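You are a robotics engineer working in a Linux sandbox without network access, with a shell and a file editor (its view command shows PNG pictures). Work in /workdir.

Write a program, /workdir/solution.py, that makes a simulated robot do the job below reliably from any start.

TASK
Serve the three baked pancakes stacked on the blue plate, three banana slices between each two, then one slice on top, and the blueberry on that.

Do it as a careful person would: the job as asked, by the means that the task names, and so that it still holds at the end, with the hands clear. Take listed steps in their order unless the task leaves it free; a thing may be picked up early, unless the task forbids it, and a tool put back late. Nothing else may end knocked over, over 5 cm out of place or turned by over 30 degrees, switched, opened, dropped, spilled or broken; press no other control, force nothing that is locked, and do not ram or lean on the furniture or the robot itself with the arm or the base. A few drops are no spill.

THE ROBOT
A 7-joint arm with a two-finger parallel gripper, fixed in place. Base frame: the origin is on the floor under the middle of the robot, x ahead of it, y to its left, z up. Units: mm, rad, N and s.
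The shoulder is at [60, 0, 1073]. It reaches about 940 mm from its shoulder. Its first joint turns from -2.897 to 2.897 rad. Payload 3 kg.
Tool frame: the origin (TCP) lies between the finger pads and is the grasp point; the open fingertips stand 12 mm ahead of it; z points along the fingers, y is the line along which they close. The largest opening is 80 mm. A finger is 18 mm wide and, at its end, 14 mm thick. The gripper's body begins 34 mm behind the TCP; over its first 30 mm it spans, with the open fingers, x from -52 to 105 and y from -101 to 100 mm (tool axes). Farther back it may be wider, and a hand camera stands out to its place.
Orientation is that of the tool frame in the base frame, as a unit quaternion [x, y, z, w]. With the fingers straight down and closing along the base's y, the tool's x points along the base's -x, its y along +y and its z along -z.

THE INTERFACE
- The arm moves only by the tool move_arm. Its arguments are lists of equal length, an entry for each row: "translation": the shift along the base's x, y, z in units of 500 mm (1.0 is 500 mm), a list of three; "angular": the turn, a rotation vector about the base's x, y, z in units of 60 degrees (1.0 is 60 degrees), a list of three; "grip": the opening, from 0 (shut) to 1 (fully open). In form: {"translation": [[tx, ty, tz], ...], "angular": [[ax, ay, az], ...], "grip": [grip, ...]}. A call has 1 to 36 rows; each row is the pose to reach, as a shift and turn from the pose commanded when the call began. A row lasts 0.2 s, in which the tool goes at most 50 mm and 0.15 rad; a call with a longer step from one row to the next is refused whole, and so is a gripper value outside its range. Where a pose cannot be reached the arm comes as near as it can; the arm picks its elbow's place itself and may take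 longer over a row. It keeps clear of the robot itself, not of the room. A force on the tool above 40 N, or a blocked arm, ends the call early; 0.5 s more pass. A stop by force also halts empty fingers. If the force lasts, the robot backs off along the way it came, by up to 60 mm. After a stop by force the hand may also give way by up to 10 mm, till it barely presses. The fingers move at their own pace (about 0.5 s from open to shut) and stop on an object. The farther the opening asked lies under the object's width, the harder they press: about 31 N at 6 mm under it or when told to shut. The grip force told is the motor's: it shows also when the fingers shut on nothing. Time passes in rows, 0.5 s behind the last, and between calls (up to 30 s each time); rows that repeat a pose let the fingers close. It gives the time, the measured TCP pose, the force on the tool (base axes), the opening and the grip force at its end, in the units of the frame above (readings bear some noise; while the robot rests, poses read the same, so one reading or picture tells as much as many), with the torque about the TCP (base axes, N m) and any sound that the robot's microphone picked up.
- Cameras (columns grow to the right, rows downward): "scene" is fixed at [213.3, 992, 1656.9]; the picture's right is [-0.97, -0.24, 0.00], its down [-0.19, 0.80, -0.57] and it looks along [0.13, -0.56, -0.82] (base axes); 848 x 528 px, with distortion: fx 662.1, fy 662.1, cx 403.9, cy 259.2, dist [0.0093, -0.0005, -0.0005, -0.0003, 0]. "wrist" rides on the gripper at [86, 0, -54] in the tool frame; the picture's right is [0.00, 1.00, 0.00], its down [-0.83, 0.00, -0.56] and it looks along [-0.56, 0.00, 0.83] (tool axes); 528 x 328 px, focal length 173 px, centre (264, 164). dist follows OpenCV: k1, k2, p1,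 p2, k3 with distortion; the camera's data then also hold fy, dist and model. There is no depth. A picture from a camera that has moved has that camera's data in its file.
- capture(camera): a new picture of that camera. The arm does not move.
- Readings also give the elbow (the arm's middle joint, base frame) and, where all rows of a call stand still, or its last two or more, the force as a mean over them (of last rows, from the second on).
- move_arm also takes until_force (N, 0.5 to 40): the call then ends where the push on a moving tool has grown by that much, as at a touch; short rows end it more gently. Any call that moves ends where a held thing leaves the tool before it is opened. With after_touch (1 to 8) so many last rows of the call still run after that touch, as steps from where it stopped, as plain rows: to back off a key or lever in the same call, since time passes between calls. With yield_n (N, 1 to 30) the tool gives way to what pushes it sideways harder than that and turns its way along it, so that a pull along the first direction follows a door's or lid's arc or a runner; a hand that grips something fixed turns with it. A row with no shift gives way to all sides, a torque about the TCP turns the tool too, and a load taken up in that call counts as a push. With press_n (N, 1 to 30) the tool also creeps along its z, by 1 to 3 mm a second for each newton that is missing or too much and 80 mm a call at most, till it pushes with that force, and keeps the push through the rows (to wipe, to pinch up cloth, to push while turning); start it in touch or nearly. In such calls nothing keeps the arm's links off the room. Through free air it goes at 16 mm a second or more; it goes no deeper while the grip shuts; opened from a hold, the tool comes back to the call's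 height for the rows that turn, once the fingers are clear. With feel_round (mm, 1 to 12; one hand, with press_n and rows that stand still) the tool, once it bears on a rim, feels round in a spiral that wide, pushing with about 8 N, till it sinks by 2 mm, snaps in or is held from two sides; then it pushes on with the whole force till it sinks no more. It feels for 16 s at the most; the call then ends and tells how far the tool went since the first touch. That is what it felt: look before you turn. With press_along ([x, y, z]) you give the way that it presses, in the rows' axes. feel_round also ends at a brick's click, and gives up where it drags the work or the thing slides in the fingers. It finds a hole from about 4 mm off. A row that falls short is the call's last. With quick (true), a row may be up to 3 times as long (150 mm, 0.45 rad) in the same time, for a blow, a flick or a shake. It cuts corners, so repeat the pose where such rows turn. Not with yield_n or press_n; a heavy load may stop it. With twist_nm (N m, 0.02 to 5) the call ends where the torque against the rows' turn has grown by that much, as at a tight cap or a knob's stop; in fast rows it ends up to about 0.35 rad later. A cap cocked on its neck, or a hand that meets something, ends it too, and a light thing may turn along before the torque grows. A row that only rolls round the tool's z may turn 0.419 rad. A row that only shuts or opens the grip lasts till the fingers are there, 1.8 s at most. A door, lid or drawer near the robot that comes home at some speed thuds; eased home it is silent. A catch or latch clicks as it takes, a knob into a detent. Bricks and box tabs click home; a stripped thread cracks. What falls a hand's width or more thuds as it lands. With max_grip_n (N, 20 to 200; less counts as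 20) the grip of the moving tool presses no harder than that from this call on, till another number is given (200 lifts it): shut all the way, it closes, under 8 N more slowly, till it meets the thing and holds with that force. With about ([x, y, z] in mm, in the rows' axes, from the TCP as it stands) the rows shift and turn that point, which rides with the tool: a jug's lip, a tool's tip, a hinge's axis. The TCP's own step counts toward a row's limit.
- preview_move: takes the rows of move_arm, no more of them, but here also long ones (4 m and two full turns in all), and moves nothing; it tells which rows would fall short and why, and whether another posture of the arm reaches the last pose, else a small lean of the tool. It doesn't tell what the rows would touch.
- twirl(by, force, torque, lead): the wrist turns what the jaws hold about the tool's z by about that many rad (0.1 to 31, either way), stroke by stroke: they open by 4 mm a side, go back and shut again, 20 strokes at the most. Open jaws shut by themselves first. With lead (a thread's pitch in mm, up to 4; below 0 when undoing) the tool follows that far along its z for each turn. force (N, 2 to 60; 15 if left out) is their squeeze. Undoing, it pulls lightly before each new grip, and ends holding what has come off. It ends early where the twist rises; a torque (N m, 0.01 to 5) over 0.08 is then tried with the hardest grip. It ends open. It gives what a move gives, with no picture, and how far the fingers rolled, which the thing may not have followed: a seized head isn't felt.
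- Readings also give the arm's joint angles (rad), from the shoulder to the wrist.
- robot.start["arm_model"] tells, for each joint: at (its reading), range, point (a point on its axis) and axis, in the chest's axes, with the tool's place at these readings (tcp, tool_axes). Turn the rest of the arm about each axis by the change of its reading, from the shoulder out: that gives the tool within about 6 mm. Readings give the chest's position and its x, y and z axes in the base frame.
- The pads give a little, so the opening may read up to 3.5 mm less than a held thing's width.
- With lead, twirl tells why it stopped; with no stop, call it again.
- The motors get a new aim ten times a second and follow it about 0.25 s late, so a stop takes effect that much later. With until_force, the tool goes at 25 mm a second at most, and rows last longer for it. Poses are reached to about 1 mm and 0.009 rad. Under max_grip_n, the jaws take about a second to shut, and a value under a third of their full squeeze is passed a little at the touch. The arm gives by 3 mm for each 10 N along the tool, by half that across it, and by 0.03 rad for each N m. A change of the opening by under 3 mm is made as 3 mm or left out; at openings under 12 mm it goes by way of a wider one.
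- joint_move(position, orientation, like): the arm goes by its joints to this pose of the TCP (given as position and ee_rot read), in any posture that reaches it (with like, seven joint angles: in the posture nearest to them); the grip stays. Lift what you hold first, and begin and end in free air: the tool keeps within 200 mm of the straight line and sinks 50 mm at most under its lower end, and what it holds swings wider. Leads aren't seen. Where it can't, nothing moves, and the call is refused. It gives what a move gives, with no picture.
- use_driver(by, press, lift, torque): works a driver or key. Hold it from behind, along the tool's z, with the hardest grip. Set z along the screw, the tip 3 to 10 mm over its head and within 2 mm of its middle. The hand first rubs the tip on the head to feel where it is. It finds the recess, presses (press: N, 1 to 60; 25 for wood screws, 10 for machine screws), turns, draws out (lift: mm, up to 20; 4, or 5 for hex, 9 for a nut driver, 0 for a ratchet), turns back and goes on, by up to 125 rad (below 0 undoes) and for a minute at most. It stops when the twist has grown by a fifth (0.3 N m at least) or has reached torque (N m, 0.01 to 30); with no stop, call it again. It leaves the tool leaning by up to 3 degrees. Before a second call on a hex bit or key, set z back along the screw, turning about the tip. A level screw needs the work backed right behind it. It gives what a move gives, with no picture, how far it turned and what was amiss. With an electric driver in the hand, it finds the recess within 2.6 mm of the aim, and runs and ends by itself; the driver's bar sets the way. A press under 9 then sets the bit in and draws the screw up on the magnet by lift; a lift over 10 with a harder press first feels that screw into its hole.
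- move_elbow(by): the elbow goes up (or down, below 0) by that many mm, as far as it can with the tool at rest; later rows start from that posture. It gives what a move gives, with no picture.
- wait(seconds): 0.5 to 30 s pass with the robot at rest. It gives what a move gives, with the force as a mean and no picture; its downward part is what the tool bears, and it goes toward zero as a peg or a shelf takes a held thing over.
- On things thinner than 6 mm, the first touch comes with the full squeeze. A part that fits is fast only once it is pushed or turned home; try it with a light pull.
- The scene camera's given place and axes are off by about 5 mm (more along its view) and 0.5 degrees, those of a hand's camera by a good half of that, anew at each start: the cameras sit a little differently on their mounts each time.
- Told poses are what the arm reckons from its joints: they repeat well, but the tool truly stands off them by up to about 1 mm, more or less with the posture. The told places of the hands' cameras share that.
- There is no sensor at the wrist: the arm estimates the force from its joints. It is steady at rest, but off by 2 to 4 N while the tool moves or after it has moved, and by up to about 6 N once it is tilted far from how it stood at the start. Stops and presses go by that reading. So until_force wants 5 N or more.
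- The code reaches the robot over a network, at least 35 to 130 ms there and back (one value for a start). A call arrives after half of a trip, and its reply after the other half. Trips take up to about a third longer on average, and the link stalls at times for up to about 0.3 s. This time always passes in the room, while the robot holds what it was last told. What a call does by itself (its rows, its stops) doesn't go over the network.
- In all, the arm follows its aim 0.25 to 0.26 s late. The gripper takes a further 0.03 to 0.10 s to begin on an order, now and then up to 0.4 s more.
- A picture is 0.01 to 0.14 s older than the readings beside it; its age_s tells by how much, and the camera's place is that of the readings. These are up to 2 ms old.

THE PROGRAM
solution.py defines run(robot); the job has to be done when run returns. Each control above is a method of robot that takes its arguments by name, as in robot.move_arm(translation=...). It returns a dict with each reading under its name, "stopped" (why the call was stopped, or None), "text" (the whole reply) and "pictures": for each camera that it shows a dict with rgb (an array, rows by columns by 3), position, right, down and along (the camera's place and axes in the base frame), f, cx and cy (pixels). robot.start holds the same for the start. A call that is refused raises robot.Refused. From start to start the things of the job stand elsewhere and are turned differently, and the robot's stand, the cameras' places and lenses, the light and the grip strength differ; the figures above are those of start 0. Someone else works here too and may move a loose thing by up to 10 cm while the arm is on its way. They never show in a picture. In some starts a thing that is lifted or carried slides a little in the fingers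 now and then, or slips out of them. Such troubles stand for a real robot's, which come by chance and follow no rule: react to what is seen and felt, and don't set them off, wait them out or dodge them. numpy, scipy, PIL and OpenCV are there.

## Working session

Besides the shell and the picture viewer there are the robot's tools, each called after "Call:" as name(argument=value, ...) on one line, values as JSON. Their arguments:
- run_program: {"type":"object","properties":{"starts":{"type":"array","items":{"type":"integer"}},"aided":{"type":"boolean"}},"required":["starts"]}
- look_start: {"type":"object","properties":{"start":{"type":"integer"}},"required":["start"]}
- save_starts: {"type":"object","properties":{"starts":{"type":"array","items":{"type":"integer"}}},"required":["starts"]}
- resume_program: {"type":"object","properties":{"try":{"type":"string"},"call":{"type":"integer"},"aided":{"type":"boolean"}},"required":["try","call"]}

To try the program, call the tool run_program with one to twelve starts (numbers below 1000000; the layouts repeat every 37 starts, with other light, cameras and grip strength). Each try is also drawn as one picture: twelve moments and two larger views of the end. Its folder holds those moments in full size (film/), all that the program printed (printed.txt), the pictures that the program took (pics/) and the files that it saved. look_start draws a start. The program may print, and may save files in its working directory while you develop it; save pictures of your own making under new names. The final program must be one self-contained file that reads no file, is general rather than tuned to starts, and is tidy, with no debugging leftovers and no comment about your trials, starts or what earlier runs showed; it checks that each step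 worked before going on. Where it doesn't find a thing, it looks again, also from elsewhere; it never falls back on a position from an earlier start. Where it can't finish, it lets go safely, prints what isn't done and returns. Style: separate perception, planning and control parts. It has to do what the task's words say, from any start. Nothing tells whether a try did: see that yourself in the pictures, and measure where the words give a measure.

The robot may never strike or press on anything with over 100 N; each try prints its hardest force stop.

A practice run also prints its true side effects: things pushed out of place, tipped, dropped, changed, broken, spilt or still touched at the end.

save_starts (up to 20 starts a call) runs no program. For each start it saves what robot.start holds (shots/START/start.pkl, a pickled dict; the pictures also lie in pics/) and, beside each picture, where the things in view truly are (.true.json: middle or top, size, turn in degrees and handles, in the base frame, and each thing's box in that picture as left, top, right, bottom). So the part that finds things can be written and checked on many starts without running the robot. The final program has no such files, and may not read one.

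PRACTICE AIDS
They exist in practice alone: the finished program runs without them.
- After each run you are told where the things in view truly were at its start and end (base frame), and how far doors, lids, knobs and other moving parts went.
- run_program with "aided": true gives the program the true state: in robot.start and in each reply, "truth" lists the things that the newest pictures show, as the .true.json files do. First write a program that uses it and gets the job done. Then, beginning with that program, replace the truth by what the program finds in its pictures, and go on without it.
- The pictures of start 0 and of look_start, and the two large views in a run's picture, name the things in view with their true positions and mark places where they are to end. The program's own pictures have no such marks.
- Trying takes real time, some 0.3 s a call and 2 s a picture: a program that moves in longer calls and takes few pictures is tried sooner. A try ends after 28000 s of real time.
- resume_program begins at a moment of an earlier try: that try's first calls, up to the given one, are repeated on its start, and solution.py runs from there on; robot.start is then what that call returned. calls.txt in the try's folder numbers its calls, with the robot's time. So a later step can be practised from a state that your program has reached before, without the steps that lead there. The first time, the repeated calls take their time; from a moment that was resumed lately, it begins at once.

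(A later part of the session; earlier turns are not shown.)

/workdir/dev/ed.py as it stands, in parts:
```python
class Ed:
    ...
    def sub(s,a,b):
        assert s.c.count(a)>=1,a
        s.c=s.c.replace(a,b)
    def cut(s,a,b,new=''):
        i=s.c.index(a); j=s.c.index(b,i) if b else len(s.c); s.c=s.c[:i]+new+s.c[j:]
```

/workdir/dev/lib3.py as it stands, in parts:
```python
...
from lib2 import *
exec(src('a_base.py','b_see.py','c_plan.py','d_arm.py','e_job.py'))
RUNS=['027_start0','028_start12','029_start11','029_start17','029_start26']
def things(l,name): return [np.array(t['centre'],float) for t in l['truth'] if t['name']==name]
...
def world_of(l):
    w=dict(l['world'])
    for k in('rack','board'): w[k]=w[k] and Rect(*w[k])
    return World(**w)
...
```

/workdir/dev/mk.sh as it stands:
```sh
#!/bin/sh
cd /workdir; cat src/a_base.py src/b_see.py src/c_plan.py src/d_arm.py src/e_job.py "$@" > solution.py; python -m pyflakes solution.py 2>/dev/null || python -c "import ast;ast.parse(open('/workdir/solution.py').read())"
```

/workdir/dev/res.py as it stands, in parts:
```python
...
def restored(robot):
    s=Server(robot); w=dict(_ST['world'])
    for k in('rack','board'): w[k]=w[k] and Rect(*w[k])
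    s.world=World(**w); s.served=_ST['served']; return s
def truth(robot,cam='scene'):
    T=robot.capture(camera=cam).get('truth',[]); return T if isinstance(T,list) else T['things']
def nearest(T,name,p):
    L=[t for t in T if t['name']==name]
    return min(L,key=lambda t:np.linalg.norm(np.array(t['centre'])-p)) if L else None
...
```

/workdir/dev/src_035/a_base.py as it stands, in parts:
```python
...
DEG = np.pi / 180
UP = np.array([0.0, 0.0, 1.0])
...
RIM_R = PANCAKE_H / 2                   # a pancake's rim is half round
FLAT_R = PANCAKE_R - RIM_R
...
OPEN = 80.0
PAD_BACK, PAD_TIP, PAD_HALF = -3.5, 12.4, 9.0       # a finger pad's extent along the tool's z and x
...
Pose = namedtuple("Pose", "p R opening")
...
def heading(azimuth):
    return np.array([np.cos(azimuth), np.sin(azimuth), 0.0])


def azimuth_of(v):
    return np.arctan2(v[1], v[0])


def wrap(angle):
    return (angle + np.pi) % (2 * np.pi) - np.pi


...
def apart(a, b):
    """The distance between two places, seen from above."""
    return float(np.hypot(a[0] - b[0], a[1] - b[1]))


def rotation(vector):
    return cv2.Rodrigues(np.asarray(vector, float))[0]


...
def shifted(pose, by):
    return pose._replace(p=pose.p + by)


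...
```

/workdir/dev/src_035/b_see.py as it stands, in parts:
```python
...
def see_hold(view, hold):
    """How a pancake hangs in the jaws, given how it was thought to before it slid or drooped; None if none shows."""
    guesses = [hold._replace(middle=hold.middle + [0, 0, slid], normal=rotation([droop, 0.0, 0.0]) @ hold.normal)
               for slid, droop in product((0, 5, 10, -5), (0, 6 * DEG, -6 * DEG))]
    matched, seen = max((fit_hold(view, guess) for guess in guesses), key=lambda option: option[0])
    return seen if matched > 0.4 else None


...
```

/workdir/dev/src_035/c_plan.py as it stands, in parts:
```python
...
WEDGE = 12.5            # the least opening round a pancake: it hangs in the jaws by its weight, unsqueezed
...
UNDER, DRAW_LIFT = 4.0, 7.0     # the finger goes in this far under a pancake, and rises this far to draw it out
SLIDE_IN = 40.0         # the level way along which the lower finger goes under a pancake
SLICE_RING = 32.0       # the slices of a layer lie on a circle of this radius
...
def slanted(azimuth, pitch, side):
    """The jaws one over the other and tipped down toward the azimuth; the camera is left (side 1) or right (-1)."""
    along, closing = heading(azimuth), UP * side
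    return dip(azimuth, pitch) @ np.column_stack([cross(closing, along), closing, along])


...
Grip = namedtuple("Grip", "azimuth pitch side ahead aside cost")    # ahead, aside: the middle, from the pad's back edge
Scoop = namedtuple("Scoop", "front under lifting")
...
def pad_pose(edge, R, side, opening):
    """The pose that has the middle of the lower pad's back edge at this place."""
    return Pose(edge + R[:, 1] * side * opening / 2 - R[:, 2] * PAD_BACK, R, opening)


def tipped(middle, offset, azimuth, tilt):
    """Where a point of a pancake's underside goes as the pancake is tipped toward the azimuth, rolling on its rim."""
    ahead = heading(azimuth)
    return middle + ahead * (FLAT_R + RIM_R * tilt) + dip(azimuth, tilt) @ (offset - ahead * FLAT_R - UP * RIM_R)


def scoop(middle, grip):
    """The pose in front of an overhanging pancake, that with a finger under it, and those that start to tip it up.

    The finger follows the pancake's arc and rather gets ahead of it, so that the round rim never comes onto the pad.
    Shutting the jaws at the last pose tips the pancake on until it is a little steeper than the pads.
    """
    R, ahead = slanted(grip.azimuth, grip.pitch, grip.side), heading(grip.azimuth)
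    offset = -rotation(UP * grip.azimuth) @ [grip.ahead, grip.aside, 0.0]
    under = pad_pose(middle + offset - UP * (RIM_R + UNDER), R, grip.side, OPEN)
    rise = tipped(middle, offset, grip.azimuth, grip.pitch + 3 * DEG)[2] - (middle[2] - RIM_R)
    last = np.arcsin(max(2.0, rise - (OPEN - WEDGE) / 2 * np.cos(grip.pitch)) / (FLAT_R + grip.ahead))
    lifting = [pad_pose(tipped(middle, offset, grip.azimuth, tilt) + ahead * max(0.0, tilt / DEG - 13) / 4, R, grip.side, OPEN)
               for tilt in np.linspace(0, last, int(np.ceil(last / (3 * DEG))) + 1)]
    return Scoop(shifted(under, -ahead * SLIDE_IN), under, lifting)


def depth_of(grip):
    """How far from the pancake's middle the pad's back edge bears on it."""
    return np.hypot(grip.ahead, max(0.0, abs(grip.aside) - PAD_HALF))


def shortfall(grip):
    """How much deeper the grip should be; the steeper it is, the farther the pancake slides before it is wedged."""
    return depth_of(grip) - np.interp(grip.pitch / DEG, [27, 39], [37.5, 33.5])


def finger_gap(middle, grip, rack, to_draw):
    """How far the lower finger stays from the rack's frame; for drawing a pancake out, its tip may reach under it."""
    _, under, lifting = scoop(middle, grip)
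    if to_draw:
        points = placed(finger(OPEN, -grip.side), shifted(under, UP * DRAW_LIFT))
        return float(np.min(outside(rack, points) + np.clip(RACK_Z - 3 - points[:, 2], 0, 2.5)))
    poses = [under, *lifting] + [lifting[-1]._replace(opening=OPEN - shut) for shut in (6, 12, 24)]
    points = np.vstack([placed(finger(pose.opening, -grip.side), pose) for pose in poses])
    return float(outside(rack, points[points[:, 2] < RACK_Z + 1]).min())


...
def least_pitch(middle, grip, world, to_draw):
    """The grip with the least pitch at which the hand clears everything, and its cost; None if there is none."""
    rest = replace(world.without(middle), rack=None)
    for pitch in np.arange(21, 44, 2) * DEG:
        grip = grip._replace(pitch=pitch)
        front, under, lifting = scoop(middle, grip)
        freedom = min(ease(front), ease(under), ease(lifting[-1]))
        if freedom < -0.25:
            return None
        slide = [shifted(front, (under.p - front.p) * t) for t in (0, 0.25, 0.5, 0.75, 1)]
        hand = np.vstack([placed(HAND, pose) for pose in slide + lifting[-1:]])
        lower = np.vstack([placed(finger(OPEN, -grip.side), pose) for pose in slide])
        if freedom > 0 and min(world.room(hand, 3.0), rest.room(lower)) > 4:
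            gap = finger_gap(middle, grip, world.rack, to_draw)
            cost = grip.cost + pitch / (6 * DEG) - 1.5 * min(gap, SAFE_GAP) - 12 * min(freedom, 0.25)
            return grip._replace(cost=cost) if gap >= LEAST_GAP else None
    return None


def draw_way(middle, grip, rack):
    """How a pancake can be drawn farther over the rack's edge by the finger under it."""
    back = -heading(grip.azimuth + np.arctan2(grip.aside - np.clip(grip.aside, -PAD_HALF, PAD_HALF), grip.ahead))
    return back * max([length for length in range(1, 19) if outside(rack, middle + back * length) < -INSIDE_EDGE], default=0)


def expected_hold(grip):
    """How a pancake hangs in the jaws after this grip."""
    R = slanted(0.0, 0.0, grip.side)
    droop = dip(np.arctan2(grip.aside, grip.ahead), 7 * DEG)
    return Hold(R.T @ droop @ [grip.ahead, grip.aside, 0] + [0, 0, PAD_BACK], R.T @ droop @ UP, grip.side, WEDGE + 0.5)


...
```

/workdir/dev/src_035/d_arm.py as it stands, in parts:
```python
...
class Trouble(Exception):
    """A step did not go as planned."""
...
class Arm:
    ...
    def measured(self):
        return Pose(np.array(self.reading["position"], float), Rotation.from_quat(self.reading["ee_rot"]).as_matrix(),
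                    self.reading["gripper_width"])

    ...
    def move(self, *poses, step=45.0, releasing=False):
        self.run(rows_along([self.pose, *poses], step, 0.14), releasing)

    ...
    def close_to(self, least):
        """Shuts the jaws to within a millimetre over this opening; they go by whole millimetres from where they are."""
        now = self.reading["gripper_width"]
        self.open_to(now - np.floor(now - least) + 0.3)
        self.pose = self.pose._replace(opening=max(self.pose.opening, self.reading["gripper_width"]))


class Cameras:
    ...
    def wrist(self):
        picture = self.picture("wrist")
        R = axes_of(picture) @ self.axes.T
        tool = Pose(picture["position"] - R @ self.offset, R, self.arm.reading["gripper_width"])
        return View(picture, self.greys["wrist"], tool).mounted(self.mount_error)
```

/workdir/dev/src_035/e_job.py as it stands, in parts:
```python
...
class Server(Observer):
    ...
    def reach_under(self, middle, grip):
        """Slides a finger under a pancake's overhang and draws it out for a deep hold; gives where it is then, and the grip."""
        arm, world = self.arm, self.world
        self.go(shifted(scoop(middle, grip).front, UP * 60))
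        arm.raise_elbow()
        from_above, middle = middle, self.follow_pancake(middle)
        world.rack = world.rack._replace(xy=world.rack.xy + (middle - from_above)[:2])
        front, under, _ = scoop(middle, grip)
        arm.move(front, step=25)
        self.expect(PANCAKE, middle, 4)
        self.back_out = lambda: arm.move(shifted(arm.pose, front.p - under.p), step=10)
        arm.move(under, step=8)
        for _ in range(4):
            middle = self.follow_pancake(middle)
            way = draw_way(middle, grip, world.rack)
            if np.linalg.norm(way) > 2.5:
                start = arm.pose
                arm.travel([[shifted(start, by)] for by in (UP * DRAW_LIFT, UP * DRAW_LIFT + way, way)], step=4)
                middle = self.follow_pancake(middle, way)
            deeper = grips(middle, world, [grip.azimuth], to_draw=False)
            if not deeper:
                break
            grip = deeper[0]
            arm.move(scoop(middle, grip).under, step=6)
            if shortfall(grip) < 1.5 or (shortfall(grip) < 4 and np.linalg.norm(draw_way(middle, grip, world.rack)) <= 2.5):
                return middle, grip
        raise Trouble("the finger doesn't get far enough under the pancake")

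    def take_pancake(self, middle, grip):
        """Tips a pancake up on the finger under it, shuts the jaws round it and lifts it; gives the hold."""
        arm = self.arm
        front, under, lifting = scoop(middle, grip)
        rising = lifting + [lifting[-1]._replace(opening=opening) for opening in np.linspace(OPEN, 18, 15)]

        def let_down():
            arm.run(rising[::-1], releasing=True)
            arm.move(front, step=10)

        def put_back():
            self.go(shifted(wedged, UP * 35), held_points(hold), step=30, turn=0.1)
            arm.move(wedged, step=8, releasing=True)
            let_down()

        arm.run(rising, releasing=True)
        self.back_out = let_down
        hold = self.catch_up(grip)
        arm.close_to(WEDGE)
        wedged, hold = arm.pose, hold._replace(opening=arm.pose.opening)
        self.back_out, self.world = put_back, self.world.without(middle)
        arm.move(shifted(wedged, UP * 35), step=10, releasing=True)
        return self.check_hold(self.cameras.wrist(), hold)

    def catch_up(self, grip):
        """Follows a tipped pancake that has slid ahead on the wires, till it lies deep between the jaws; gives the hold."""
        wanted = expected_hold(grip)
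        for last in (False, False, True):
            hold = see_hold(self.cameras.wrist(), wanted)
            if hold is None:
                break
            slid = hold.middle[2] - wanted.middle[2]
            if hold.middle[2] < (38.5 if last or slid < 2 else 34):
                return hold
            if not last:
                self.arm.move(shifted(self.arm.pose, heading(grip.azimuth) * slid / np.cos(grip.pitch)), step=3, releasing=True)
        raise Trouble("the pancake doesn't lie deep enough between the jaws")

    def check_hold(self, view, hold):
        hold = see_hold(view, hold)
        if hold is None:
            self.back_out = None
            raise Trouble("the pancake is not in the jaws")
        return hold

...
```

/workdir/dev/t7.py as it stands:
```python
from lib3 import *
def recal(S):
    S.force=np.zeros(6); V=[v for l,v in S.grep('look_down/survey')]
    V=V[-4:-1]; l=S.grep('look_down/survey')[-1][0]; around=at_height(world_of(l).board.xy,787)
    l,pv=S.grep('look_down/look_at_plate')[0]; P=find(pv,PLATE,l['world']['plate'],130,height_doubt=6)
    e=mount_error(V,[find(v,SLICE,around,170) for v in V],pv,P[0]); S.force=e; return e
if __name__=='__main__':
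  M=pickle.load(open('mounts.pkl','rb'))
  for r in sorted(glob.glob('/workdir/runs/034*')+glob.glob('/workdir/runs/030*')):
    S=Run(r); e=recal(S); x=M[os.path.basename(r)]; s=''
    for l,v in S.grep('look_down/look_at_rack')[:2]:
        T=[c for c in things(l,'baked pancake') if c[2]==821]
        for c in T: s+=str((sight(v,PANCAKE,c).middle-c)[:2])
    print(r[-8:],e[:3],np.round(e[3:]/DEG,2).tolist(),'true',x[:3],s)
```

Call:
run_program(starts=[74,85,91])

```text
start 74: the program ran to its end; ended at 356 s after 286 calls; force stops 0; side effects: none; picture: runs/036_start74/film.png
truly, at the start (base frame, mm): baked pancake middle [189.0, 703.0, 821.0], turned -43.0 degrees; baked pancake middle [268.0, 629.0, 821.0], turned 27.0 degrees; baked pancake middle [358.0, 715.0, 821.0], turned 97.0 degrees; banana slice middle [630.0, 414.0, 779.0], turned -71.0 degrees; banana slice middle [652.0, 351.0, 779.0], turned -40.0 degrees; banana slice middle [673.0, 289.0, 779.0], turned -9.0 degrees; banana slice middle [697.0, 436.0, 779.0], turned 22.0 degrees; banana slice middle [718.0, 374.0, 779.0], turned 53.0 degrees; banana slice middle [739.0, 311.0, 779.0], turned 84.0 degrees; banana slice middle [793.0, 364.0, 779.0], turned 115.0 degrees; blueberry middle [771.0, 429.0, 778.0], turned -71.0 degrees; blue plate middle [491.0, 566.0, 770.0], turned -28.0 degrees; pancake rack middle [279.0, 720.0, 787.0], turned -43.0 degrees; fruit board middle [718.0, 374.0, 766.0], turned -71.0 degrees
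truly, at the end (base frame, mm): baked pancake middle [513.0, 625.0, 826.0], turned -98.0 degrees; baked pancake middle [515.0, 625.0, 799.0], turned -11.0 degrees; baked pancake middle [515.0, 625.0, 772.0], turned 76.0 degrees; banana slice middle [510.0, 657.0, 813.0], turned 36.0 degrees; banana slice middle [514.0, 625.0, 840.0], turned 142.0 degrees; blueberry middle [513.0, 625.0, 854.0], turned -63.0 degrees; blue plate middle [517.0, 620.0, 770.0], turned -29.0 degrees; pancake rack middle [279.0, 720.0, 787.0], turned -43.0 degrees; fruit board middle [718.0, 374.0, 766.0], turned -71.0 degrees
Done: three pancakes, three slices between each two, and a slice and the berry on top.

start 85: the program ran to its end; ended at 373 s after 275 calls; force stops 0; side effects: none; picture: runs/036_start85/film.png
truly, at the start (base frame, mm): baked pancake middle [308.0, 698.0, 821.0], turned -34.0 degrees; baked pancake middle [398.0, 638.0, 821.0], turned 36.0 degrees; baked pancake middle [474.0, 737.0, 821.0], turned 106.0 degrees; banana slice middle [605.0, 196.0, 779.0], turned -20.0 degrees; banana slice middle [667.0, 173.0, 779.0], turned 11.0 degrees; banana slice middle [729.0, 150.0, 779.0], turned 42.0 degrees; banana slice middle [629.0, 262.0, 779.0], turned 73.0 degrees; banana slice middle [691.0, 239.0, 779.0], turned 104.0 degrees; banana slice middle [753.0, 216.0, 779.0], turned 135.0 degrees; banana slice middle [746.0, 291.0, 779.0], turned 166.0 degrees; blueberry middle [682.0, 315.0, 778.0], turned -20.0 degrees; blue plate middle [479.0, 440.0, 770.0], turned -49.0 degrees; fruit board middle [691.0, 239.0, 766.0], turned -20.0 degrees
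truly, at the end (base frame, mm): baked pancake middle [483.0, 444.0, 826.0], turned -127.0 degrees; baked pancake middle [483.0, 443.0, 799.0], turned -44.0 degrees; baked pancake middle [481.0, 442.0, 772.0], turned 167.0 degrees; banana slice middle [484.0, 445.0, 840.0], turned 75.0 degrees; banana slice middle [505.0, 420.0, 786.0], turned 92.0 degrees; banana slice middle [498.0, 415.0, 813.0], turned -173.0 degrees; blueberry middle [483.0, 445.0, 854.0], turned -1.0 degrees; blue plate middle [479.0, 440.0, 770.0], turned -49.0 degrees; pancake rack middle [394.0, 729.0, 787.0], turned -34.0 degrees; fruit board middle [691.0, 239.0, 766.0], turned -20.0 degrees
Done: three pancakes, three slices between each two, and a slice and the berry on top.

start 91: the program ran to its end; ended at 396 s after 284 calls; force stops 0; side effects: none; picture: runs/036_start91/film.png
truly, at the start (base frame, mm): baked pancake middle [200.0, 670.0, 821.0], turned -18.0 degrees; baked pancake middle [302.0, 636.0, 821.0], turned 52.0 degrees; baked pancake middle [349.0, 751.0, 821.0], turned 122.0 degrees; banana slice middle [655.0, 311.0, 779.0], turned -41.0 degrees; banana slice middle [705.0, 268.0, 779.0], turned -10.0 degrees; banana slice middle [755.0, 225.0, 779.0], turned 21.0 degrees; banana slice middle [701.0, 364.0, 779.0], turned 52.0 degrees; banana slice middle [751.0, 321.0, 779.0], turned 83.0 degrees; banana slice middle [801.0, 278.0, 779.0], turned 114.0 degrees; banana slice middle [820.0, 351.0, 779.0], turned 145.0 degrees; blueberry middle [769.0, 395.0, 778.0], turned -41.0 degrees; blue plate middle [529.0, 538.0, 770.0], turned -42.0 degrees
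truly, at the end (base frame, mm): baked pancake middle [527.0, 538.0, 826.0], turned -101.0 degrees; baked pancake middle [529.0, 537.0, 799.0], turned 95.0 degrees; baked pancake middle [527.0, 538.0, 772.0], turned 111.0 degrees; banana slice middle [531.0, 569.0, 813.0], turned 55.0 degrees; banana slice middle [503.0, 561.0, 786.0], turned 75.0 degrees; banana slice middle [557.0, 550.0, 786.0], turned 105.0 degrees; banana slice middle [527.0, 537.0, 840.0], turned 143.0 degrees; blueberry middle [527.0, 537.0, 854.0], turned -21.0 degrees; blue plate middle [529.0, 538.0, 770.0], turned -42.0 degrees; pancake rack middle [274.0, 723.0, 787.0], turned -18.0 degrees; fruit board middle [751.0, 321.0, 766.0], turned -41.0 degrees
Done: three pancakes, three slices between each two, and a slice and the berry on top.
```

View /workdir/runs/036_start74/film.png

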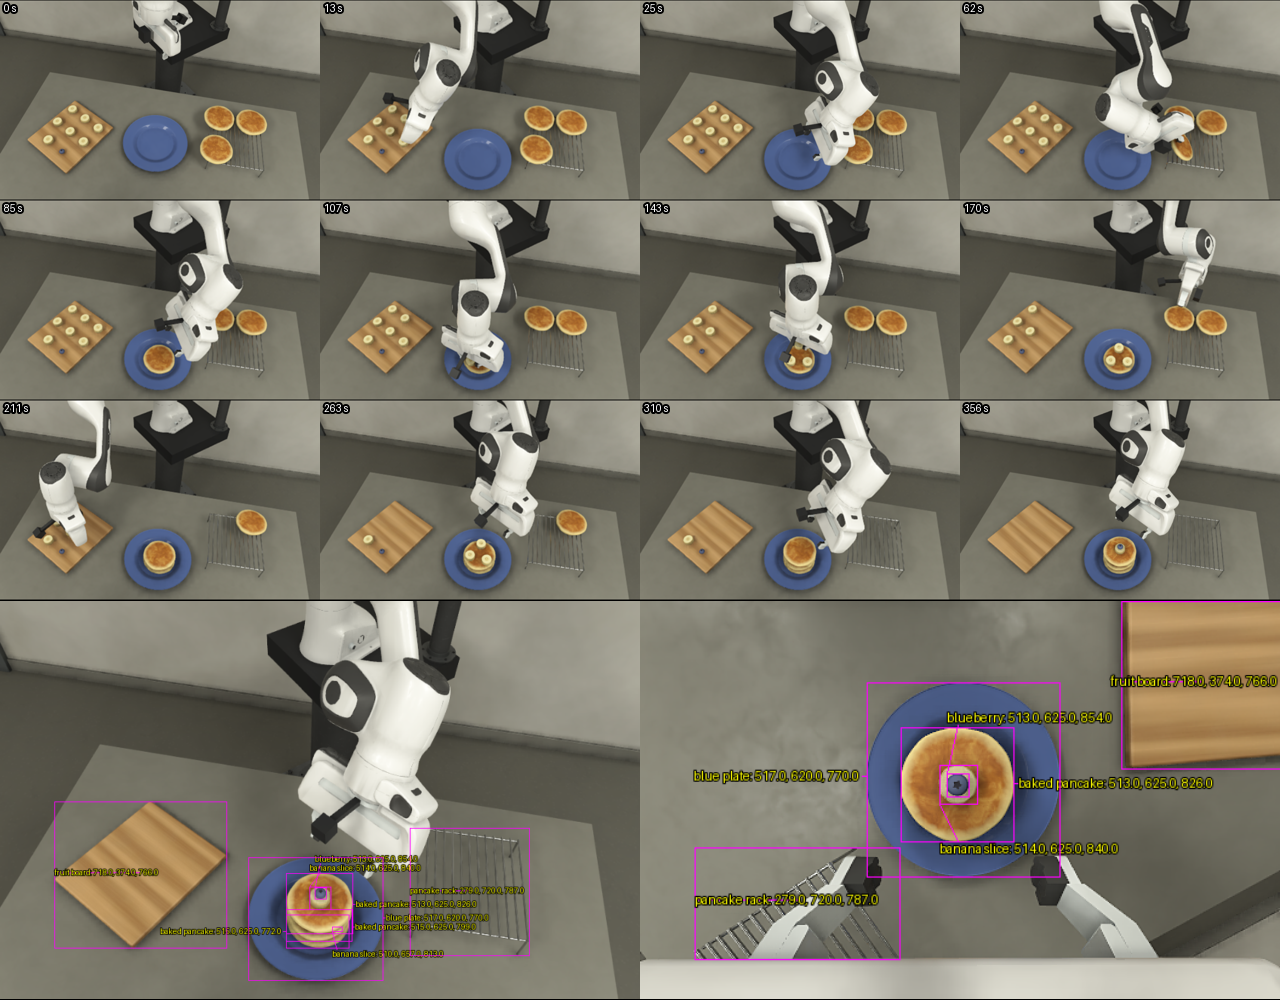

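```bash
cd /workdir; cp solution.py dev/solution_036.py; for r in runs/035_start41 runs/035_start46 runs/035_start50 runs/035_start51; do echo $r; cat $r/notes.txt; done
```

```text
runs/035_start41
mount [-2.7  0.4 -1.3] [ 0.2 -0.1 -0. ] slices 7 berry True err [ 1.2 -0.5]
t59 grip p41 D61 a34/0 gap8.4 err [ 0.6  0.9 -0. ]
   held [ 1.8 -2.1 35.2] true [ 1.5 -1.7 37.8] w 13.7
   LAID 1 D90 pitch 45 hold [ 2.1 -2.2 34.9] seen [ 2.6 -1.7 -0. ] true [ 3.3 -1.   0. ] 0
t184 grip p21 D-41 a34/3 gap4.6 err [ 1.7 -1.  -0. ]
   held [-3.1  3.  28.3] true [-4.9  2.1 30.2] w 12.9
   LAID 2 D-80 pitch 36 hold [-3.2  3.3 28.3] seen [ 1.   1.9 -0. ] true [-0.   1.6  0. ] 0
t304 grip p21 D-41 a34/0 gap6.0 err [ 2.2 -0.1 -0. ]
   held [-0.2  3.5 29.8] true [-1.7  2.2 29.3] w 13.3
   LAID 3 D-79 pitch 33 hold [-0.6  3.5 29.8] seen [ 0.3  0.9 -0. ] true [-0.7  0.2  0. ] 0
runs/035_start46
mount [-1.   0.3  1.9] [ 0.2 -0.  -0. ] slices 7 berry True err [-0.3  0.4]
t57 grip p41 D36 a36/0 gap4.4 err [-2.3 -1.4 -0. ]
   held [ 0.8 -5.2 41.9] true [-0.8 -4.5 41.4] w 13.4
   LAID 1 D80 pitch 42 hold [ 0.9 -5.6 41.9] seen [ 4.3  0.3 -0. ] true [ 3.4 -0.3  0. ] 0
t182 grip p21 D-35 a34/0 gap4.4 err [-1.  -1.2 -0. ]
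   held [ 0.2  1.5 30.9] true [ 0.1  1.1 33. ] w 13.1
   LAID 2 D-90 pitch 36 hold [ 0.2  1.7 30.8] seen [ 0.5  1.6 -0. ] true [1.  1.5 0. ] 0
t296 grip p21 D-40 a34/0 gap5.3 err [-0.6 -0.7 -0. ]
   held [-1.3  1.7 31.2] true [-1.2  0.5 32.7] w 13.1
   LAID 3 D-100 pitch 33 hold [-1.5  1.6 31.2] seen [-0.2  0.6 -0. ] true [0.6 1.5 0. ] 0
runs/035_start50
mount [ 0.8 -2.7  3.9] [ 0.2 -0.   0. ] slices 7 berry True err [ 0.8 -1.2]
t59 grip p41 D61 a34/3 gap4.7 err [ 0.8 -0.6 -0. ]
   held [ 3.5 -4.5 37.7] true [ 3.6 -3.7 39.2] w 13.6
   LAID 1 D80 pitch 44 hold [ 3.5 -4.6 37.6] seen [ 0.2 -1.2 -0. ] true [ 1.  -0.6  0. ] 0
t180 grip p21 D-41 a34/6 gap4.4 err [ 0.8  1.5 -0. ]
   held [-4.7  0.8 28.9] true [-5.5  2.9 29.4] w 13.3
   LAID 2 D-60 pitch 37 hold [-4.2  1.1 28.5] seen [-0.6  0.5 -0. ] true [-1.8  1.2  0. ] 0
t288 grip p21 D-41 a34/9 gap4.8 err [ 2.   1.4 -0. ]
   held [-8.3  1.5 29.6] true [-8.8  2.9 29.1] w 13.3
   LAID 3 D-79 pitch 33 hold [-8.3  1.6 29.5] seen [ 0.4  0.1 -0. ] true [-1.3  0.   0. ] 0
runs/035_start51
mount [1.4 0.5 6.3] [0.4 0.4 0.1] slices 7 berry True err [ 1.1 -0.8]
t59 grip p41 D66 a34/0 gap8.8 err [ 0.9  0.1 -0. ]
   held [ 1.8 -3.8 36.7] true [ 0.8 -2.8 39.2] w 13.7
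   LAID 1 D80 pitch 44 hold [ 2.3 -4.2 36.5] seen [ 3.7 -2.2 -0. ] true [ 4.3 -2.2  0. ] 0
t186 grip p21 D-40 a34/0 gap4.7 err [ 1.6  0.8 -0. ]
   held [ 2.1  0.9 30.2] true [-0.6  2.4 29.2] w 13.0
   LAID 2 D-81 pitch 36 hold [ 2.5  1.2 29.8] seen [-1.7  1.8 -0. ] true [-2.7  1.1  0. ] 0
t297 grip p21 D-40 a34/0 gap5.0 err [ 1.5  2.2 -0. ]
   held [ 1.1  1.6 31.9] true [-1.   3.6 29.2] w 13.7
   LAID 3 D-80 pitch 33 hold [ 1.4  1.9 31.6] seen [-0.6  0.8 -0. ] true [-2.4  0.4  0. ] 0
```

```bash
cd /workdir/dev; cat > t5.py <<'EOF'
from lib3 import *
for r in sorted(glob.glob('/workdir/runs/'+sys.argv[1])):
    L=pickle.load(open(r+'/log.pkl','rb'))
    for i,l in enumerate(L):
        if l['tag'].startswith('catch_up') and not L[i-1]['tag'].startswith('catch_up'):
            s=r[-8:]+' t%d '%l['t']; p=Pose(*l['pose']); az=azimuth_of(p.R[:,2]); Rz=rotation(-UP*az); side=np.sign((p.R[:,1])[2])
            pitch=np.arcsin(-p.R[2,2])/DEG
            if pitch<float(sys.argv[2]): continue
            c0=min(things(L[i-1],'baked pancake'),key=lambda c:apart(c,p.p)); rk=world_of(l).rack
            s+='pitch %.0f wires %.0f '%(pitch,abs(wrap(2*(az-rk.yaw-np.pi/2))/2)/DEG)
            for m in L[i-1:i+4]:
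                if m is not L[i-1] and not m['tag'].startswith(('catch_up','take_pancake')): break
                p=Pose(*m['pose']); T=[t for t in m['truth'] if t['name']=='baked pancake']
                if not T: continue
                t=min(T,key=lambda t:np.linalg.norm(np.array(t['centre'])-p.p)); c=np.array(t['centre'])
                edge=p.p-p.R[:,1]*side*p.opening/2+p.R[:,2]*PAD_BACK
                if m is L[i-1]: s+='| d0 %.1f '%(Rz@(c-edge))[0]
                else:
                    s+='| %s z %.1f t%d '%(m['tag'][:4],(p.R.T@(c-p.p))[2],t.get('tilt',0))
                    if m is l: s+='far %.1f '%((Rz@(c-c0))[0]+46*np.cos(t['tilt']*DEG)-46-6*t['tilt']*DEG)
            print(s)
EOF
python t5.py '035*' 0
```

```text
_start40 t57 pitch 41 wires 89 | d0 45.2 | catc z 31.4 t44 far 7.1 | take z 31.8 t45 
_start40 t160 pitch 21 wires 2 | d0 43.7 | catc z 30.7 t23 far 5.1 | take z 30.8 t26 
_start40 t269 pitch 21 wires 1 | d0 42.9 | catc z 29.1 t24 far 4.3 | take z 29.4 t26 
_start41 t65 pitch 41 wires 87 | d0 42.1 | catc z 34.7 t41 far 14.1 | take z 37.8 t47 
_start41 t188 pitch 21 wires 7 | d0 40.6 | catc z 29.0 t23 far 4.7 | take z 30.2 t25 
_start41 t308 pitch 21 wires 1 | d0 39.8 | catc z 29.0 t24 far 4.8 | take z 29.3 t26 
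_start45 t61 pitch 39 wires 87 | d0 41.4 | catc z 31.8 t41 far 9.4 | take z 32.4 t43 
_start45 t184 pitch 21 wires 13 | d0 40.4 | catc z 30.0 t23 far 4.7 | take z 30.9 t25 
_start45 t291 pitch 21 wires 0 | d0 42.5 | catc z 29.2 t23 far 4.6 | take z 30.5 t25 
_start46 t63 pitch 41 wires 63 | d0 41.5 | catc z 35.8 t42 far 11.7 | catc z 36.3 t42 | catc z 37.6 t41 | take z 41.4 t48 
_start46 t186 pitch 21 wires 2 | d0 46.8 | catc z 32.6 t24 far 4.1 | take z 33.0 t25 
_start46 t300 pitch 21 wires 1 | d0 43.8 | catc z 32.2 t24 far 5.5 | take z 32.7 t25 
_start47 t65 pitch 35 wires 71 | d0 42.6 | catc z 30.1 t38 far 6.5 | take z 31.7 t38 
_start47 t179 pitch 21 wires 9 | d0 41.4 | catc z 30.3 t24 far 4.8 | take z 30.4 t24 
_start47 t288 pitch 21 wires 2 | d0 41.3 | catc z 30.1 t24 far 5.1 | take z 30.4 t25 
_start49 t64 pitch 21 wires 44 | d0 37.0 | catc z 29.1 t23 far 4.7 | take z 30.8 t25 
_start49 t185 pitch 21 wires 37 | d0 38.2 | catc z 29.7 t23 far 3.9 | take z 30.7 t25 
_start49 t301 pitch 35 wires 78 | d0 41.9 | catc z 31.6 t36 far 7.5 | take z 33.5 t41 
_start50 t64 pitch 41 wires 77 | d0 46.3 | catc z 36.5 t40 far 14.3 | catc z 36.1 t41 | catc z 36.2 t41 | take z 39.2 t47 
_start50 t184 pitch 21 wires 20 | d0 41.4 | catc z 28.7 t24 far 4.3 | take z 29.4 t26 
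_start50 t293 pitch 21 wires 13 | d0 41.2 | catc z 28.6 t24 far 4.9 | take z 29.1 t27 
_start51 t65 pitch 41 wires 87 | d0 42.6 | catc z 37.1 t40 far 15.7 | catc z 35.9 t41 | take z 39.2 t47 
_start51 t191 pitch 21 wires 7 | d0 39.8 | catc z 29.5 t23 far 5.2 | take z 29.2 t26 
_start51 t301 pitch 21 wires 0 | d0 39.4 | catc z 28.5 t23 far 5.3 | take z 29.2 t27 
_start52 t65 pitch 35 wires 69 | d0 41.5 | catc z 29.5 t39 far 5.7 | take z 30.3 t39 
_start52 t179 pitch 21 wires 11 | d0 41.1 | catc z 30.9 t23 far 5.2 | take z 31.1 t26 
_start52 t290 pitch 21 wires 0 | d0 41.2 | catc z 29.9 t23 far 4.8 | take z 30.3 t25 
_start55 t64 pitch 41 wires 87 | d0 42.0 | catc z 34.0 t41 far 11.4 | take z 34.1 t44 
_start55 t189 pitch 21 wires 8 | d0 40.4 | catc z 28.6 t24 far 4.3 | take z 30.2 t24 
_start55 t301 pitch 21 wires 1 | d0 40.7 | catc z 29.2 t24 far 5.5 | take z 28.8 t26 
```

```bash
cd /workdir; sed -n 28,62p runs/035_start46/calls.txt | cut -c1-150; cd dev; python - <<'EOF'
from lib3 import *
for s in (41,46,50,51,55):
    L=pickle.load(open(f'/workdir/runs/035_start{s}/log.pkl','rb'))
    i=[i for i,l in enumerate(L) if l['tag'].startswith('catch_up')][0]
    print(s,[(k,L[k]['tag'][:30],round(L[k]['t'],1)) for k in (i-1,i)])
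EOF
```

```text
28 24.9 s preview_move
29 29.0 s move_arm
30 30.2 s move_elbow
31 30.3 s capture
32 38.6 s preview_move
33 46.4 s move_arm
34 47.5 s move_arm
35 48.4 s move_elbow
36 48.4 s capture
37 49.8 s move_arm
38 49.9 s capture
39 51.9 s move_arm
40 51.9 s capture
41 55.1 s move_arm
42 55.1 s capture
43 57.6 s move_arm
44 63.2 s move_arm
45 63.2 s capture
46 64.7 s move_arm
47 64.7 s capture
48 66.3 s move_arm
49 66.4 s capture
50 67.8 s move_arm
51 69.4 s move_arm
52 69.5 s capture
53 73.6 s move_arm
54 73.7 s capture
55 76.2 s move_arm
56 76.2 s capture
57 77.3 s move_arm
58 78.8 s move_arm
59 82.4 s move_arm
60 83.9 s move_arm
61 85.1 s move_arm
62 85.1 s preview_move
41 [(13, 'expect/follow_pancake/reach_un', 56.9), (14, 'catch_up/take_pancake/_take2/s', 65.0)]
46 [(13, 'expect/follow_pancake/reach_un', 55.1), (14, 'catch_up/take_pancake/_take2/s', 63.2)]
50 [(13, 'expect/follow_pancake/reach_un', 56.6), (14, 'catch_up/take_pancake/_take2/s', 64.5)]
51 [(13, 'expect/follow_pancake/reach_un', 57.2), (14, 'catch_up/take_pancake/_take2/s', 65.9)]
55 [(13, 'expect/follow_pancake/reach_un', 56.5), (14, 'catch_up/take_pancake/_take2/s', 64.4)]
```

```bash
cd /workdir; cat > dev/calls.py <<'EOF'
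import pickle,sys
def at(run,word,nth=0):
    L=pickle.load(open(f'/workdir/runs/{run}/log.pkl','rb'))
    I=[i for i,l in enumerate(L) if l['tag'].startswith(word) and not L[i-1]['tag'].startswith(word)]; i=I[nth]
    C=[l.split() for l in open(f'/workdir/runs/{run}/calls.txt') if l[0].isdigit()]
    caps=[int(c[0]) for c in C if c[-1]=='capture']
    return i,caps[i]
if __name__=='__main__':
    for r in sys.argv[2:]: print(r,at(r,sys.argv[1]))
EOF
python dev/calls.py catch_up 035_start41 035_start46 035_start50 035_start51 035_start55; for s in 41 50 51 55; do grep -n -A6 '^4[0-9] .*capture' runs/035_start$s/calls.txt | sed -n 1,9p | tr '\n' ';'; echo; done
```

```text
035_start41 (14, 44)
035_start46 (14, 45)
035_start50 (14, 44)
035_start51 (14, 44)
035_start55 (14, 44)
41:41 57.1 s capture;42-42 59.2 s move_arm;43-43 65.0 s move_arm;44:44 65.1 s capture;45-45 66.4 s move_arm;46-46 68.0 s move_arm;47:47 68.1 s capture;48-48 72.0 s move_arm;49:49 72.1 s capture;
41:41 56.7 s capture;42-42 59.0 s move_arm;43-43 64.5 s move_arm;44:44 64.6 s capture;45-45 66.2 s move_arm;46:46 66.3 s capture;47-47 67.8 s move_arm;48:48 67.8 s capture;49-49 68.9 s move_arm;
41:41 57.3 s capture;42-42 59.4 s move_arm;43-43 65.9 s move_arm;44:44 66.0 s capture;45-45 67.7 s move_arm;46:46 67.8 s capture;47-47 69.0 s move_arm;48-48 70.6 s move_arm;49:49 70.7 s capture;
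41:41 56.6 s capture;42-42 58.7 s move_arm;43-43 64.4 s move_arm;44:44 64.5 s capture;45-45 65.5 s move_arm;46-46 67.1 s move_arm;47:47 67.2 s capture;48-48 70.7 s move_arm;49:49 70.8 s capture;
```

```bash
cd /workdir; cat > dev/x1.py <<'EOF'
def run(robot):
    s=restored(robot); arm=s.arm; p0=arm.pose=arm.pose._replace(opening=18.0); az=azimuth_of(p0.R[:,2]); side=np.sign(p0.R[2,1]); n=p0.R[:,1]*side
    def tell(tag):
        p=arm.measured(); t=nearest(truth(robot,'wrist'),'baked pancake',p.p); c=np.array(t['centre'])
        print(tag,'z %.1f t%d w%.1f f%.1f'%((p.R.T@(c-p.p))[2],t.get('tilt',0),p.opening,arm.reading['gripper_force']),end=' | ')
    tell('0')
    arm.move(shifted(arm.pose,n*8+heading(az)*1.5),step=2.5,releasing=True); tell('tip')
    arm.close_to(WEDGE); tell('closed')
    arm.move(shifted(arm.pose,UP*35),step=10,releasing=True); tell('lifted')
EOF
python dev/res.py 035_start46 13 dev/x1.py
```

```text
(no output)
```

Call:
resume_program(try="035_start46", call=44, aided=true)

```text
start 46: the program ran to its end; ended at 68 s after 7 calls; force stops 0; side effects: baked is still touched; picture: runs/037_start46/film.png
truly, at the start (base frame, mm): baked pancake middle [219.0, 835.0, 821.0], turned -50.0 degrees; baked pancake middle [288.0, 752.0, 821.0], turned 20.0 degrees; baked pancake middle [388.0, 826.0, 821.0], turned 90.0 degrees; banana slice middle [500.0, 428.0, 779.0], turned -65.0 degrees; banana slice middle [528.0, 368.0, 779.0], turned -34.0 degrees; banana slice middle [555.0, 308.0, 779.0], turned -3.0 degrees; banana slice middle [564.0, 457.0, 779.0], turned 28.0 degrees; banana slice middle [592.0, 397.0, 779.0], turned 59.0 degrees; banana slice middle [619.0, 337.0, 779.0], turned 90.0 degrees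; banana slice middle [667.0, 395.0, 779.0], turned 121.0 degrees; blueberry middle [639.0, 457.0, 778.0], turned -65.0 degrees; blue plate middle [406.0, 582.0, 770.0], turned -47.0 degrees; fruit board middle [592.0, 397.0, 766.0], turned -65.0 degrees
truly, at the end (base frame, mm): baked pancake middle [219.0, 835.0, 821.0], turned -50.0 degrees; baked pancake middle [288.0, 752.0, 821.0], turned 20.0 degrees; baked pancake middle [384.0, 848.0, 888.0], turned 88.0 degrees; banana slice middle [500.0, 428.0, 779.0], turned -65.0 degrees; banana slice middle [528.0, 368.0, 779.0], turned -34.0 degrees; banana slice middle [555.0, 308.0, 779.0], turned -3.0 degrees; banana slice middle [564.0, 457.0, 779.0], turned 28.0 degrees; banana slice middle [592.0, 397.0, 779.0], turned 59.0 degrees; banana slice middle [619.0, 337.0, 779.0], turned 90.0 degrees; banana slice middle [667.0, 395.0, 779.0], turned 121.0 degrees; blueberry middle [639.0, 457.0, 778.0], turned -65.0 degrees; blue plate middle [406.0, 582.0, 770.0], turned -47.0 degrees; pancake rack middle [310.0, 841.0, 787.0], turned -50.0 degrees
0 z 35.9 t42 w18.2 f0.7 | tip z 38.0 t47 w18.2 f0.1 | closed z 39.4 t47 w13.4 f0.5 | lifted z 39.7 t48 w13.4 f0.8 |
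```

Call:
resume_program(try="035_start51", call=43, aided=true)

```text
start 51: the program ran to its end; ended at 70 s after 7 calls; force stops 0; side effects: baked is still touched; picture: runs/038_start51/film.png
truly, at the start (base frame, mm): baked pancake middle [57.0, 759.0, 821.0], turned -40.0 degrees; baked pancake middle [140.0, 690.0, 821.0], turned 30.0 degrees; baked pancake middle [225.0, 780.0, 821.0], turned 100.0 degrees; banana slice middle [571.0, 479.0, 779.0], turned -79.0 degrees; banana slice middle [583.0, 415.0, 779.0], turned -48.0 degrees; banana slice middle [596.0, 350.0, 779.0], turned -17.0 degrees; banana slice middle [639.0, 493.0, 779.0], turned 14.0 degrees; banana slice middle [652.0, 428.0, 779.0], turned 45.0 degrees; banana slice middle [665.0, 363.0, 779.0], turned 76.0 degrees; banana slice middle [725.0, 409.0, 779.0], turned 107.0 degrees; blueberry middle [712.0, 476.0, 778.0], turned -79.0 degrees; blue plate middle [384.0, 605.0, 770.0], turned -66.0 degrees
truly, at the end (base frame, mm): baked pancake middle [57.0, 759.0, 821.0], turned -40.0 degrees; baked pancake middle [140.0, 690.0, 821.0], turned 30.0 degrees; baked pancake middle [206.0, 795.0, 887.0], turned 88.0 degrees; banana slice middle [571.0, 479.0, 779.0], turned -79.0 degrees; banana slice middle [583.0, 415.0, 779.0], turned -48.0 degrees; banana slice middle [596.0, 350.0, 779.0], turned -17.0 degrees; banana slice middle [639.0, 493.0, 779.0], turned 14.0 degrees; banana slice middle [652.0, 428.0, 779.0], turned 45.0 degrees; banana slice middle [665.0, 363.0, 779.0], turned 76.0 degrees; banana slice middle [725.0, 409.0, 779.0], turned 107.0 degrees; blueberry middle [712.0, 476.0, 778.0], turned -79.0 degrees; blue plate middle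 [384.0, 605.0, 770.0], turned -66.0 degrees; pancake rack middle [146.0, 781.0, 787.0], turned -40.0 degrees
0 z 37.1 t40 w18.4 f0.0 | tip z 39.0 t45 w18.4 f0.1 | closed z 40.1 t46 w13.3 f1.0 | lifted z 40.0 t47 w13.7 f0.6 |
```

```bash
cd /workdir/dev; cat ed.py; python - <<'EOF'
from ed import Ed
with Ed('c_plan.py') as e:
    e.cut('def scoop(middle, grip):','def depth_of(grip):','''def scoop(middle, grip):
    """The pose in front of an overhanging pancake, that with a finger under it, and those that start to tip it up.

    The finger follows the pancake's arc. As it rises the hand gains room and flattens out, since a steep pancake slides.
    Shutting the jaws at the last pose tips the pancake on until it is a little steeper than the pads.
    """
    offset = -rotation(UP * grip.azimuth) @ [grip.ahead, grip.aside, 0.0]
    under = pad_pose(middle + offset - UP * (RIM_R + UNDER), slanted(grip.azimuth, grip.pitch, grip.side), grip.side, OPEN)
    flattest = LEAST_PITCH + 0.4 * (grip.pitch - LEAST_PITCH)
    rise = tipped(middle, offset, grip.azimuth, flattest + 3 * DEG)[2] - (middle[2] - RIM_R)
    last = np.arcsin(max(2.0, rise - (OPEN - WEDGE) / 2 * np.cos(flattest)) / (FLAT_R + grip.ahead))
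    lifting = [pad_pose(tipped(middle, offset, grip.azimuth, last * t),
                        slanted(grip.azimuth, grip.pitch + (flattest - grip.pitch) * t, grip.side), grip.side, OPEN)
               for t in np.linspace(0, 1, int(np.ceil(last / (2 * DEG))) + 1)]
    return Scoop(shifted(under, -heading(grip.azimuth) * SLIDE_IN), under, lifting)


''')
    e.cut('def shortfall(grip):','def finger_gap(','')
    e.sub("    for pitch in np.arange(21, 44, 2) * DEG:","    for pitch in np.arange(LEAST_PITCH, 50 * DEG, 2 * DEG):")
    e.sub("SLIDE_IN = 40.0 ","LEAST_PITCH = 21 * DEG  # at this, the hand clears the table with a finger under a pancake\nSLIDE_IN = 40.0 ")
    e.sub("for pose in slide + lifting[-1:]])","for pose in slide + [lifting[len(lifting) // 2], lifting[-1]]])")
with Ed('e_job.py') as e:
    e.sub("if shortfall(grip) < 1.5 or (shortfall(grip) < 4 and np.linalg.norm(draw_way(middle, grip, world.rack)) <= 2.5):",
          "if depth_of(grip) < (38 if np.linalg.norm(draw_way(middle, grip, world.rack)) > 2.5 else 41):")
    e.sub("        hold = self.catch_up(grip)\n","""        hold = see_hold(self.cameras.wrist(), expected_hold(grip))
        if hold is None or hold.middle[2] > 38.5:
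            raise Trouble("the pancake doesn't lie deep enough between the jaws")
""")
    e.cut("    def catch_up(self, grip):","    def check_hold(","")
EOF
grep -n "def depth_of" -B3 -A8 ../src/c_plan.py; cat > x1.py <<'EOF'
def run(robot):
    s=restored(robot); arm=s.arm; arm.pose=arm.pose._replace(opening=OPEN); p0=arm.pose; az=azimuth_of(p0.R[:,2])
    T=[np.array(t['centre'],float) for t in truth(robot,'wrist') if t['name']=='baked pancake']
    middle=min(T,key=lambda c:apart(c,p0.p)); side=int(np.sign(p0.R[2,1]))
    edge=p0.p-p0.R[:,1]*side*40+p0.R[:,2]*PAD_BACK; a=rotation(-UP*az)@(middle-edge)
    g=Grip(az,np.arcsin(-p0.R[2,2]),side,a[0],a[1],0)
    def tell(tag):
        p=arm.measured(); t=nearest(truth(robot,'wrist'),'baked pancake',p.p); c=np.array(t['centre'])
        print(tag,'z %.1f t%d w%.1f f%.1f pitch %.0f'%((p.R.T@(c-p.p))[2],t.get('tilt',0),p.opening,arm.reading['gripper_force'],np.arcsin(-p.R[2,2])/DEG),end=' | ')
    print(a)
    front, under, lifting = scoop(middle, g)
    arm.run(lifting+[lifting[-1]._replace(opening=o) for o in np.linspace(OPEN,18,15)],releasing=True); tell('tip')
    arm.close_to(WEDGE); tell('closed')
    arm.move(shifted(arm.pose,UP*35),step=10,releasing=True); tell('lifted')
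EOF
cd ..; python dev/res.py 035_start46 13 dev/x1.py
```

```text
class Ed:
    def __init__(s,f): s.f='/workdir/src/'+f; s.c=open(s.f).read()
    def __enter__(s): return s
    def __exit__(s,t,*a):
        if t is None: open(s.f,'w').write(s.c)
    def sub(s,a,b):
        assert s.c.count(a)>=1,a
        s.c=s.c.replace(a,b)
    def cut(s,a,b,new=''):
        i=s.c.index(a); j=s.c.index(b,i) if b else len(s.c); s.c=s.c[:i]+new+s.c[j:]
218-    return Scoop(shifted(under, -heading(grip.azimuth) * SLIDE_IN), under, lifting)
219-
220-
221:def depth_of(grip):
222-    """How far from the pancake's middle the pad's back edge bears on it."""
223-    return np.hypot(grip.ahead, max(0.0, abs(grip.aside) - PAD_HALF))
224-
225-
226-def finger_gap(middle, grip, rack, to_draw):
227-    """How far the lower finger stays from the rack's frame; for drawing a pancake out, its tip may reach under it."""
228-    _, under, lifting = scoop(middle, grip)
229-    if to_draw:
```

Call:
resume_program(try="035_start46", call=43, aided=true)

```text
start 46: the program ran to its end; ended at 67 s after 7 calls; force stops 0; side effects: baked is still touched; picture: runs/039_start46/film.png
truly, at the start (base frame, mm): baked pancake middle [219.0, 835.0, 821.0], turned -50.0 degrees; baked pancake middle [288.0, 752.0, 821.0], turned 20.0 degrees; baked pancake middle [388.0, 826.0, 821.0], turned 90.0 degrees; banana slice middle [500.0, 428.0, 779.0], turned -65.0 degrees; banana slice middle [528.0, 368.0, 779.0], turned -34.0 degrees; banana slice middle [555.0, 308.0, 779.0], turned -3.0 degrees; banana slice middle [564.0, 457.0, 779.0], turned 28.0 degrees; banana slice middle [592.0, 397.0, 779.0], turned 59.0 degrees; banana slice middle [619.0, 337.0, 779.0], turned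 90.0 degrees; banana slice middle [667.0, 395.0, 779.0], turned 121.0 degrees; blueberry middle [639.0, 457.0, 778.0], turned -65.0 degrees; blue plate middle [406.0, 582.0, 770.0], turned -47.0 degrees; fruit board middle [592.0, 397.0, 766.0], turned -65.0 degrees
truly, at the end (base frame, mm): baked pancake middle [288.0, 752.0, 821.0], turned 20.0 degrees; baked pancake middle [388.0, 831.0, 877.0], turned 89.0 degrees; banana slice middle [500.0, 428.0, 779.0], turned -65.0 degrees; banana slice middle [528.0, 368.0, 779.0], turned -34.0 degrees; banana slice middle [555.0, 308.0, 779.0], turned -3.0 degrees; banana slice middle [564.0, 457.0, 779.0], turned 28.0 degrees; banana slice middle [592.0, 397.0, 779.0], turned 59.0 degrees; banana slice middle [619.0, 337.0, 779.0], turned 90.0 degrees; banana slice middle [667.0, 395.0, 779.0], turned 121.0 degrees; blueberry middle [639.0, 457.0, 778.0], turned -65.0 degrees; blue plate middle [406.0, 582.0, 770.0], turned -47.0 degrees; pancake rack middle [310.0, 841.0, 787.0], turned -50.0 degrees
[36.2 -2.  10.2]
tip z 36.4 t31 w18.2 f0.2 pitch 29 | closed z 36.8 t32 w13.4 f0.6 pitch 29 | lifted z 37.4 t35 w13.4 f1.2 pitch 29 |
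```

Call:
resume_program(try="035_start51", call=42, aided=true)

```text
start 51: the program ran to its end; ended at 68 s after 7 calls; force stops 0; side effects: baked is still touched; picture: runs/040_start51/film.png
truly, at the start (base frame, mm): baked pancake middle [57.0, 759.0, 821.0], turned -40.0 degrees; baked pancake middle [140.0, 690.0, 821.0], turned 30.0 degrees; baked pancake middle [225.0, 780.0, 821.0], turned 100.0 degrees; banana slice middle [571.0, 479.0, 779.0], turned -79.0 degrees; banana slice middle [583.0, 415.0, 779.0], turned -48.0 degrees; banana slice middle [596.0, 350.0, 779.0], turned -17.0 degrees; banana slice middle [639.0, 493.0, 779.0], turned 14.0 degrees; banana slice middle [652.0, 428.0, 779.0], turned 45.0 degrees; banana slice middle [665.0, 363.0, 779.0], turned 76.0 degrees; banana slice middle [725.0, 409.0, 779.0], turned 107.0 degrees; blueberry middle [712.0, 476.0, 778.0], turned -79.0 degrees; blue plate middle [384.0, 605.0, 770.0], turned -66.0 degrees
truly, at the end (base frame, mm): baked pancake middle [57.0, 759.0, 821.0], turned -40.0 degrees; baked pancake middle [140.0, 690.0, 821.0], turned 30.0 degrees; baked pancake middle [222.0, 783.0, 878.0], turned 96.0 degrees; banana slice middle [571.0, 479.0, 779.0], turned -79.0 degrees; banana slice middle [583.0, 415.0, 779.0], turned -48.0 degrees; banana slice middle [596.0, 350.0, 779.0], turned -17.0 degrees; banana slice middle [639.0, 493.0, 779.0], turned 14.0 degrees; banana slice middle [652.0, 428.0, 779.0], turned 45.0 degrees; banana slice middle [665.0, 363.0, 779.0], turned 76.0 degrees; banana slice middle [725.0, 409.0, 779.0], turned 107.0 degrees; blueberry middle [712.0, 476.0, 778.0], turned -79.0 degrees; blue plate middle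 [384.0, 605.0, 770.0], turned -66.0 degrees; pancake rack middle [146.0, 781.0, 787.0], turned -40.0 degrees
[34.3  1.3 10. ]
tip z 33.8 t30 w18.4 f0.1 pitch 29 | closed z 34.5 t33 w13.3 f0.1 pitch 29 | lifted z 35.7 t35 w13.7 f0.5 pitch 29 |
```

```bash
cd /workdir; ls shots | tr '\n' ' '; cd dev; cat t9.py | head -40; cat t12.py | head -30
```

```text
0 1 10 11 12 13 14 15 16 17 18 19 2 20 21 22 23 24 25 26 3 4 5 6 7 8 9 from t7 import *
ims=[]
for r,t0,t1 in(('034_start41',50,62),('034_start42',104,112)):
    S=Run(r); recal(S)
    for l,v in S.grep('take_pancake',t0=t0,t1=t1): ims.append(cv2.resize(v.rgb[0:328,130:400],None,fx=1.2,fy=1.2))
sheet(ims,4)
from t7 import *
np.set_printoptions(precision=2)
def vals(S,v,p):
    x,y=np.round(v.project(p)).astype(int); c=v.rgb[y-1:y+2,x-1:x+2].reshape(-1,3).mean(0)/S.grey['wrist']; L=c.mean()
    return np.r_[L,((c[0]+c[1])/2-c[2])/(L+5),(2*c[1]-c[0]-c[2])/(L+5)]
S=Run('034_start41'); recal(S); l,v=S.grep('expect/move',t0=106,t1=107)[0]; print(np.median(v.rgb))
c=np.array([510,335,787.])
for d in ring(6)*11: print(vals(S,v,c+d),vals(S,v,c+d*2.5-UP*15))
S=Run('034_start45'); recal(S); l,v=S.grep('look_down/survey')[-1]; a=at_height(world_of(l).board.xy,787)
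for c in things(l,'banana slice'):
    c=at_height(c,787); s=sight(v,SLICE,c,5); print(c,s.matched,s.seen,vals(S,v,c+[10,0,0]),min(apart(c,k) for k in candidates(v,SLICE,a,190)))
sheet([v.rgb,(np.dstack([v.layers['banana']]*3)*255).astype(np.uint8)],2)
```

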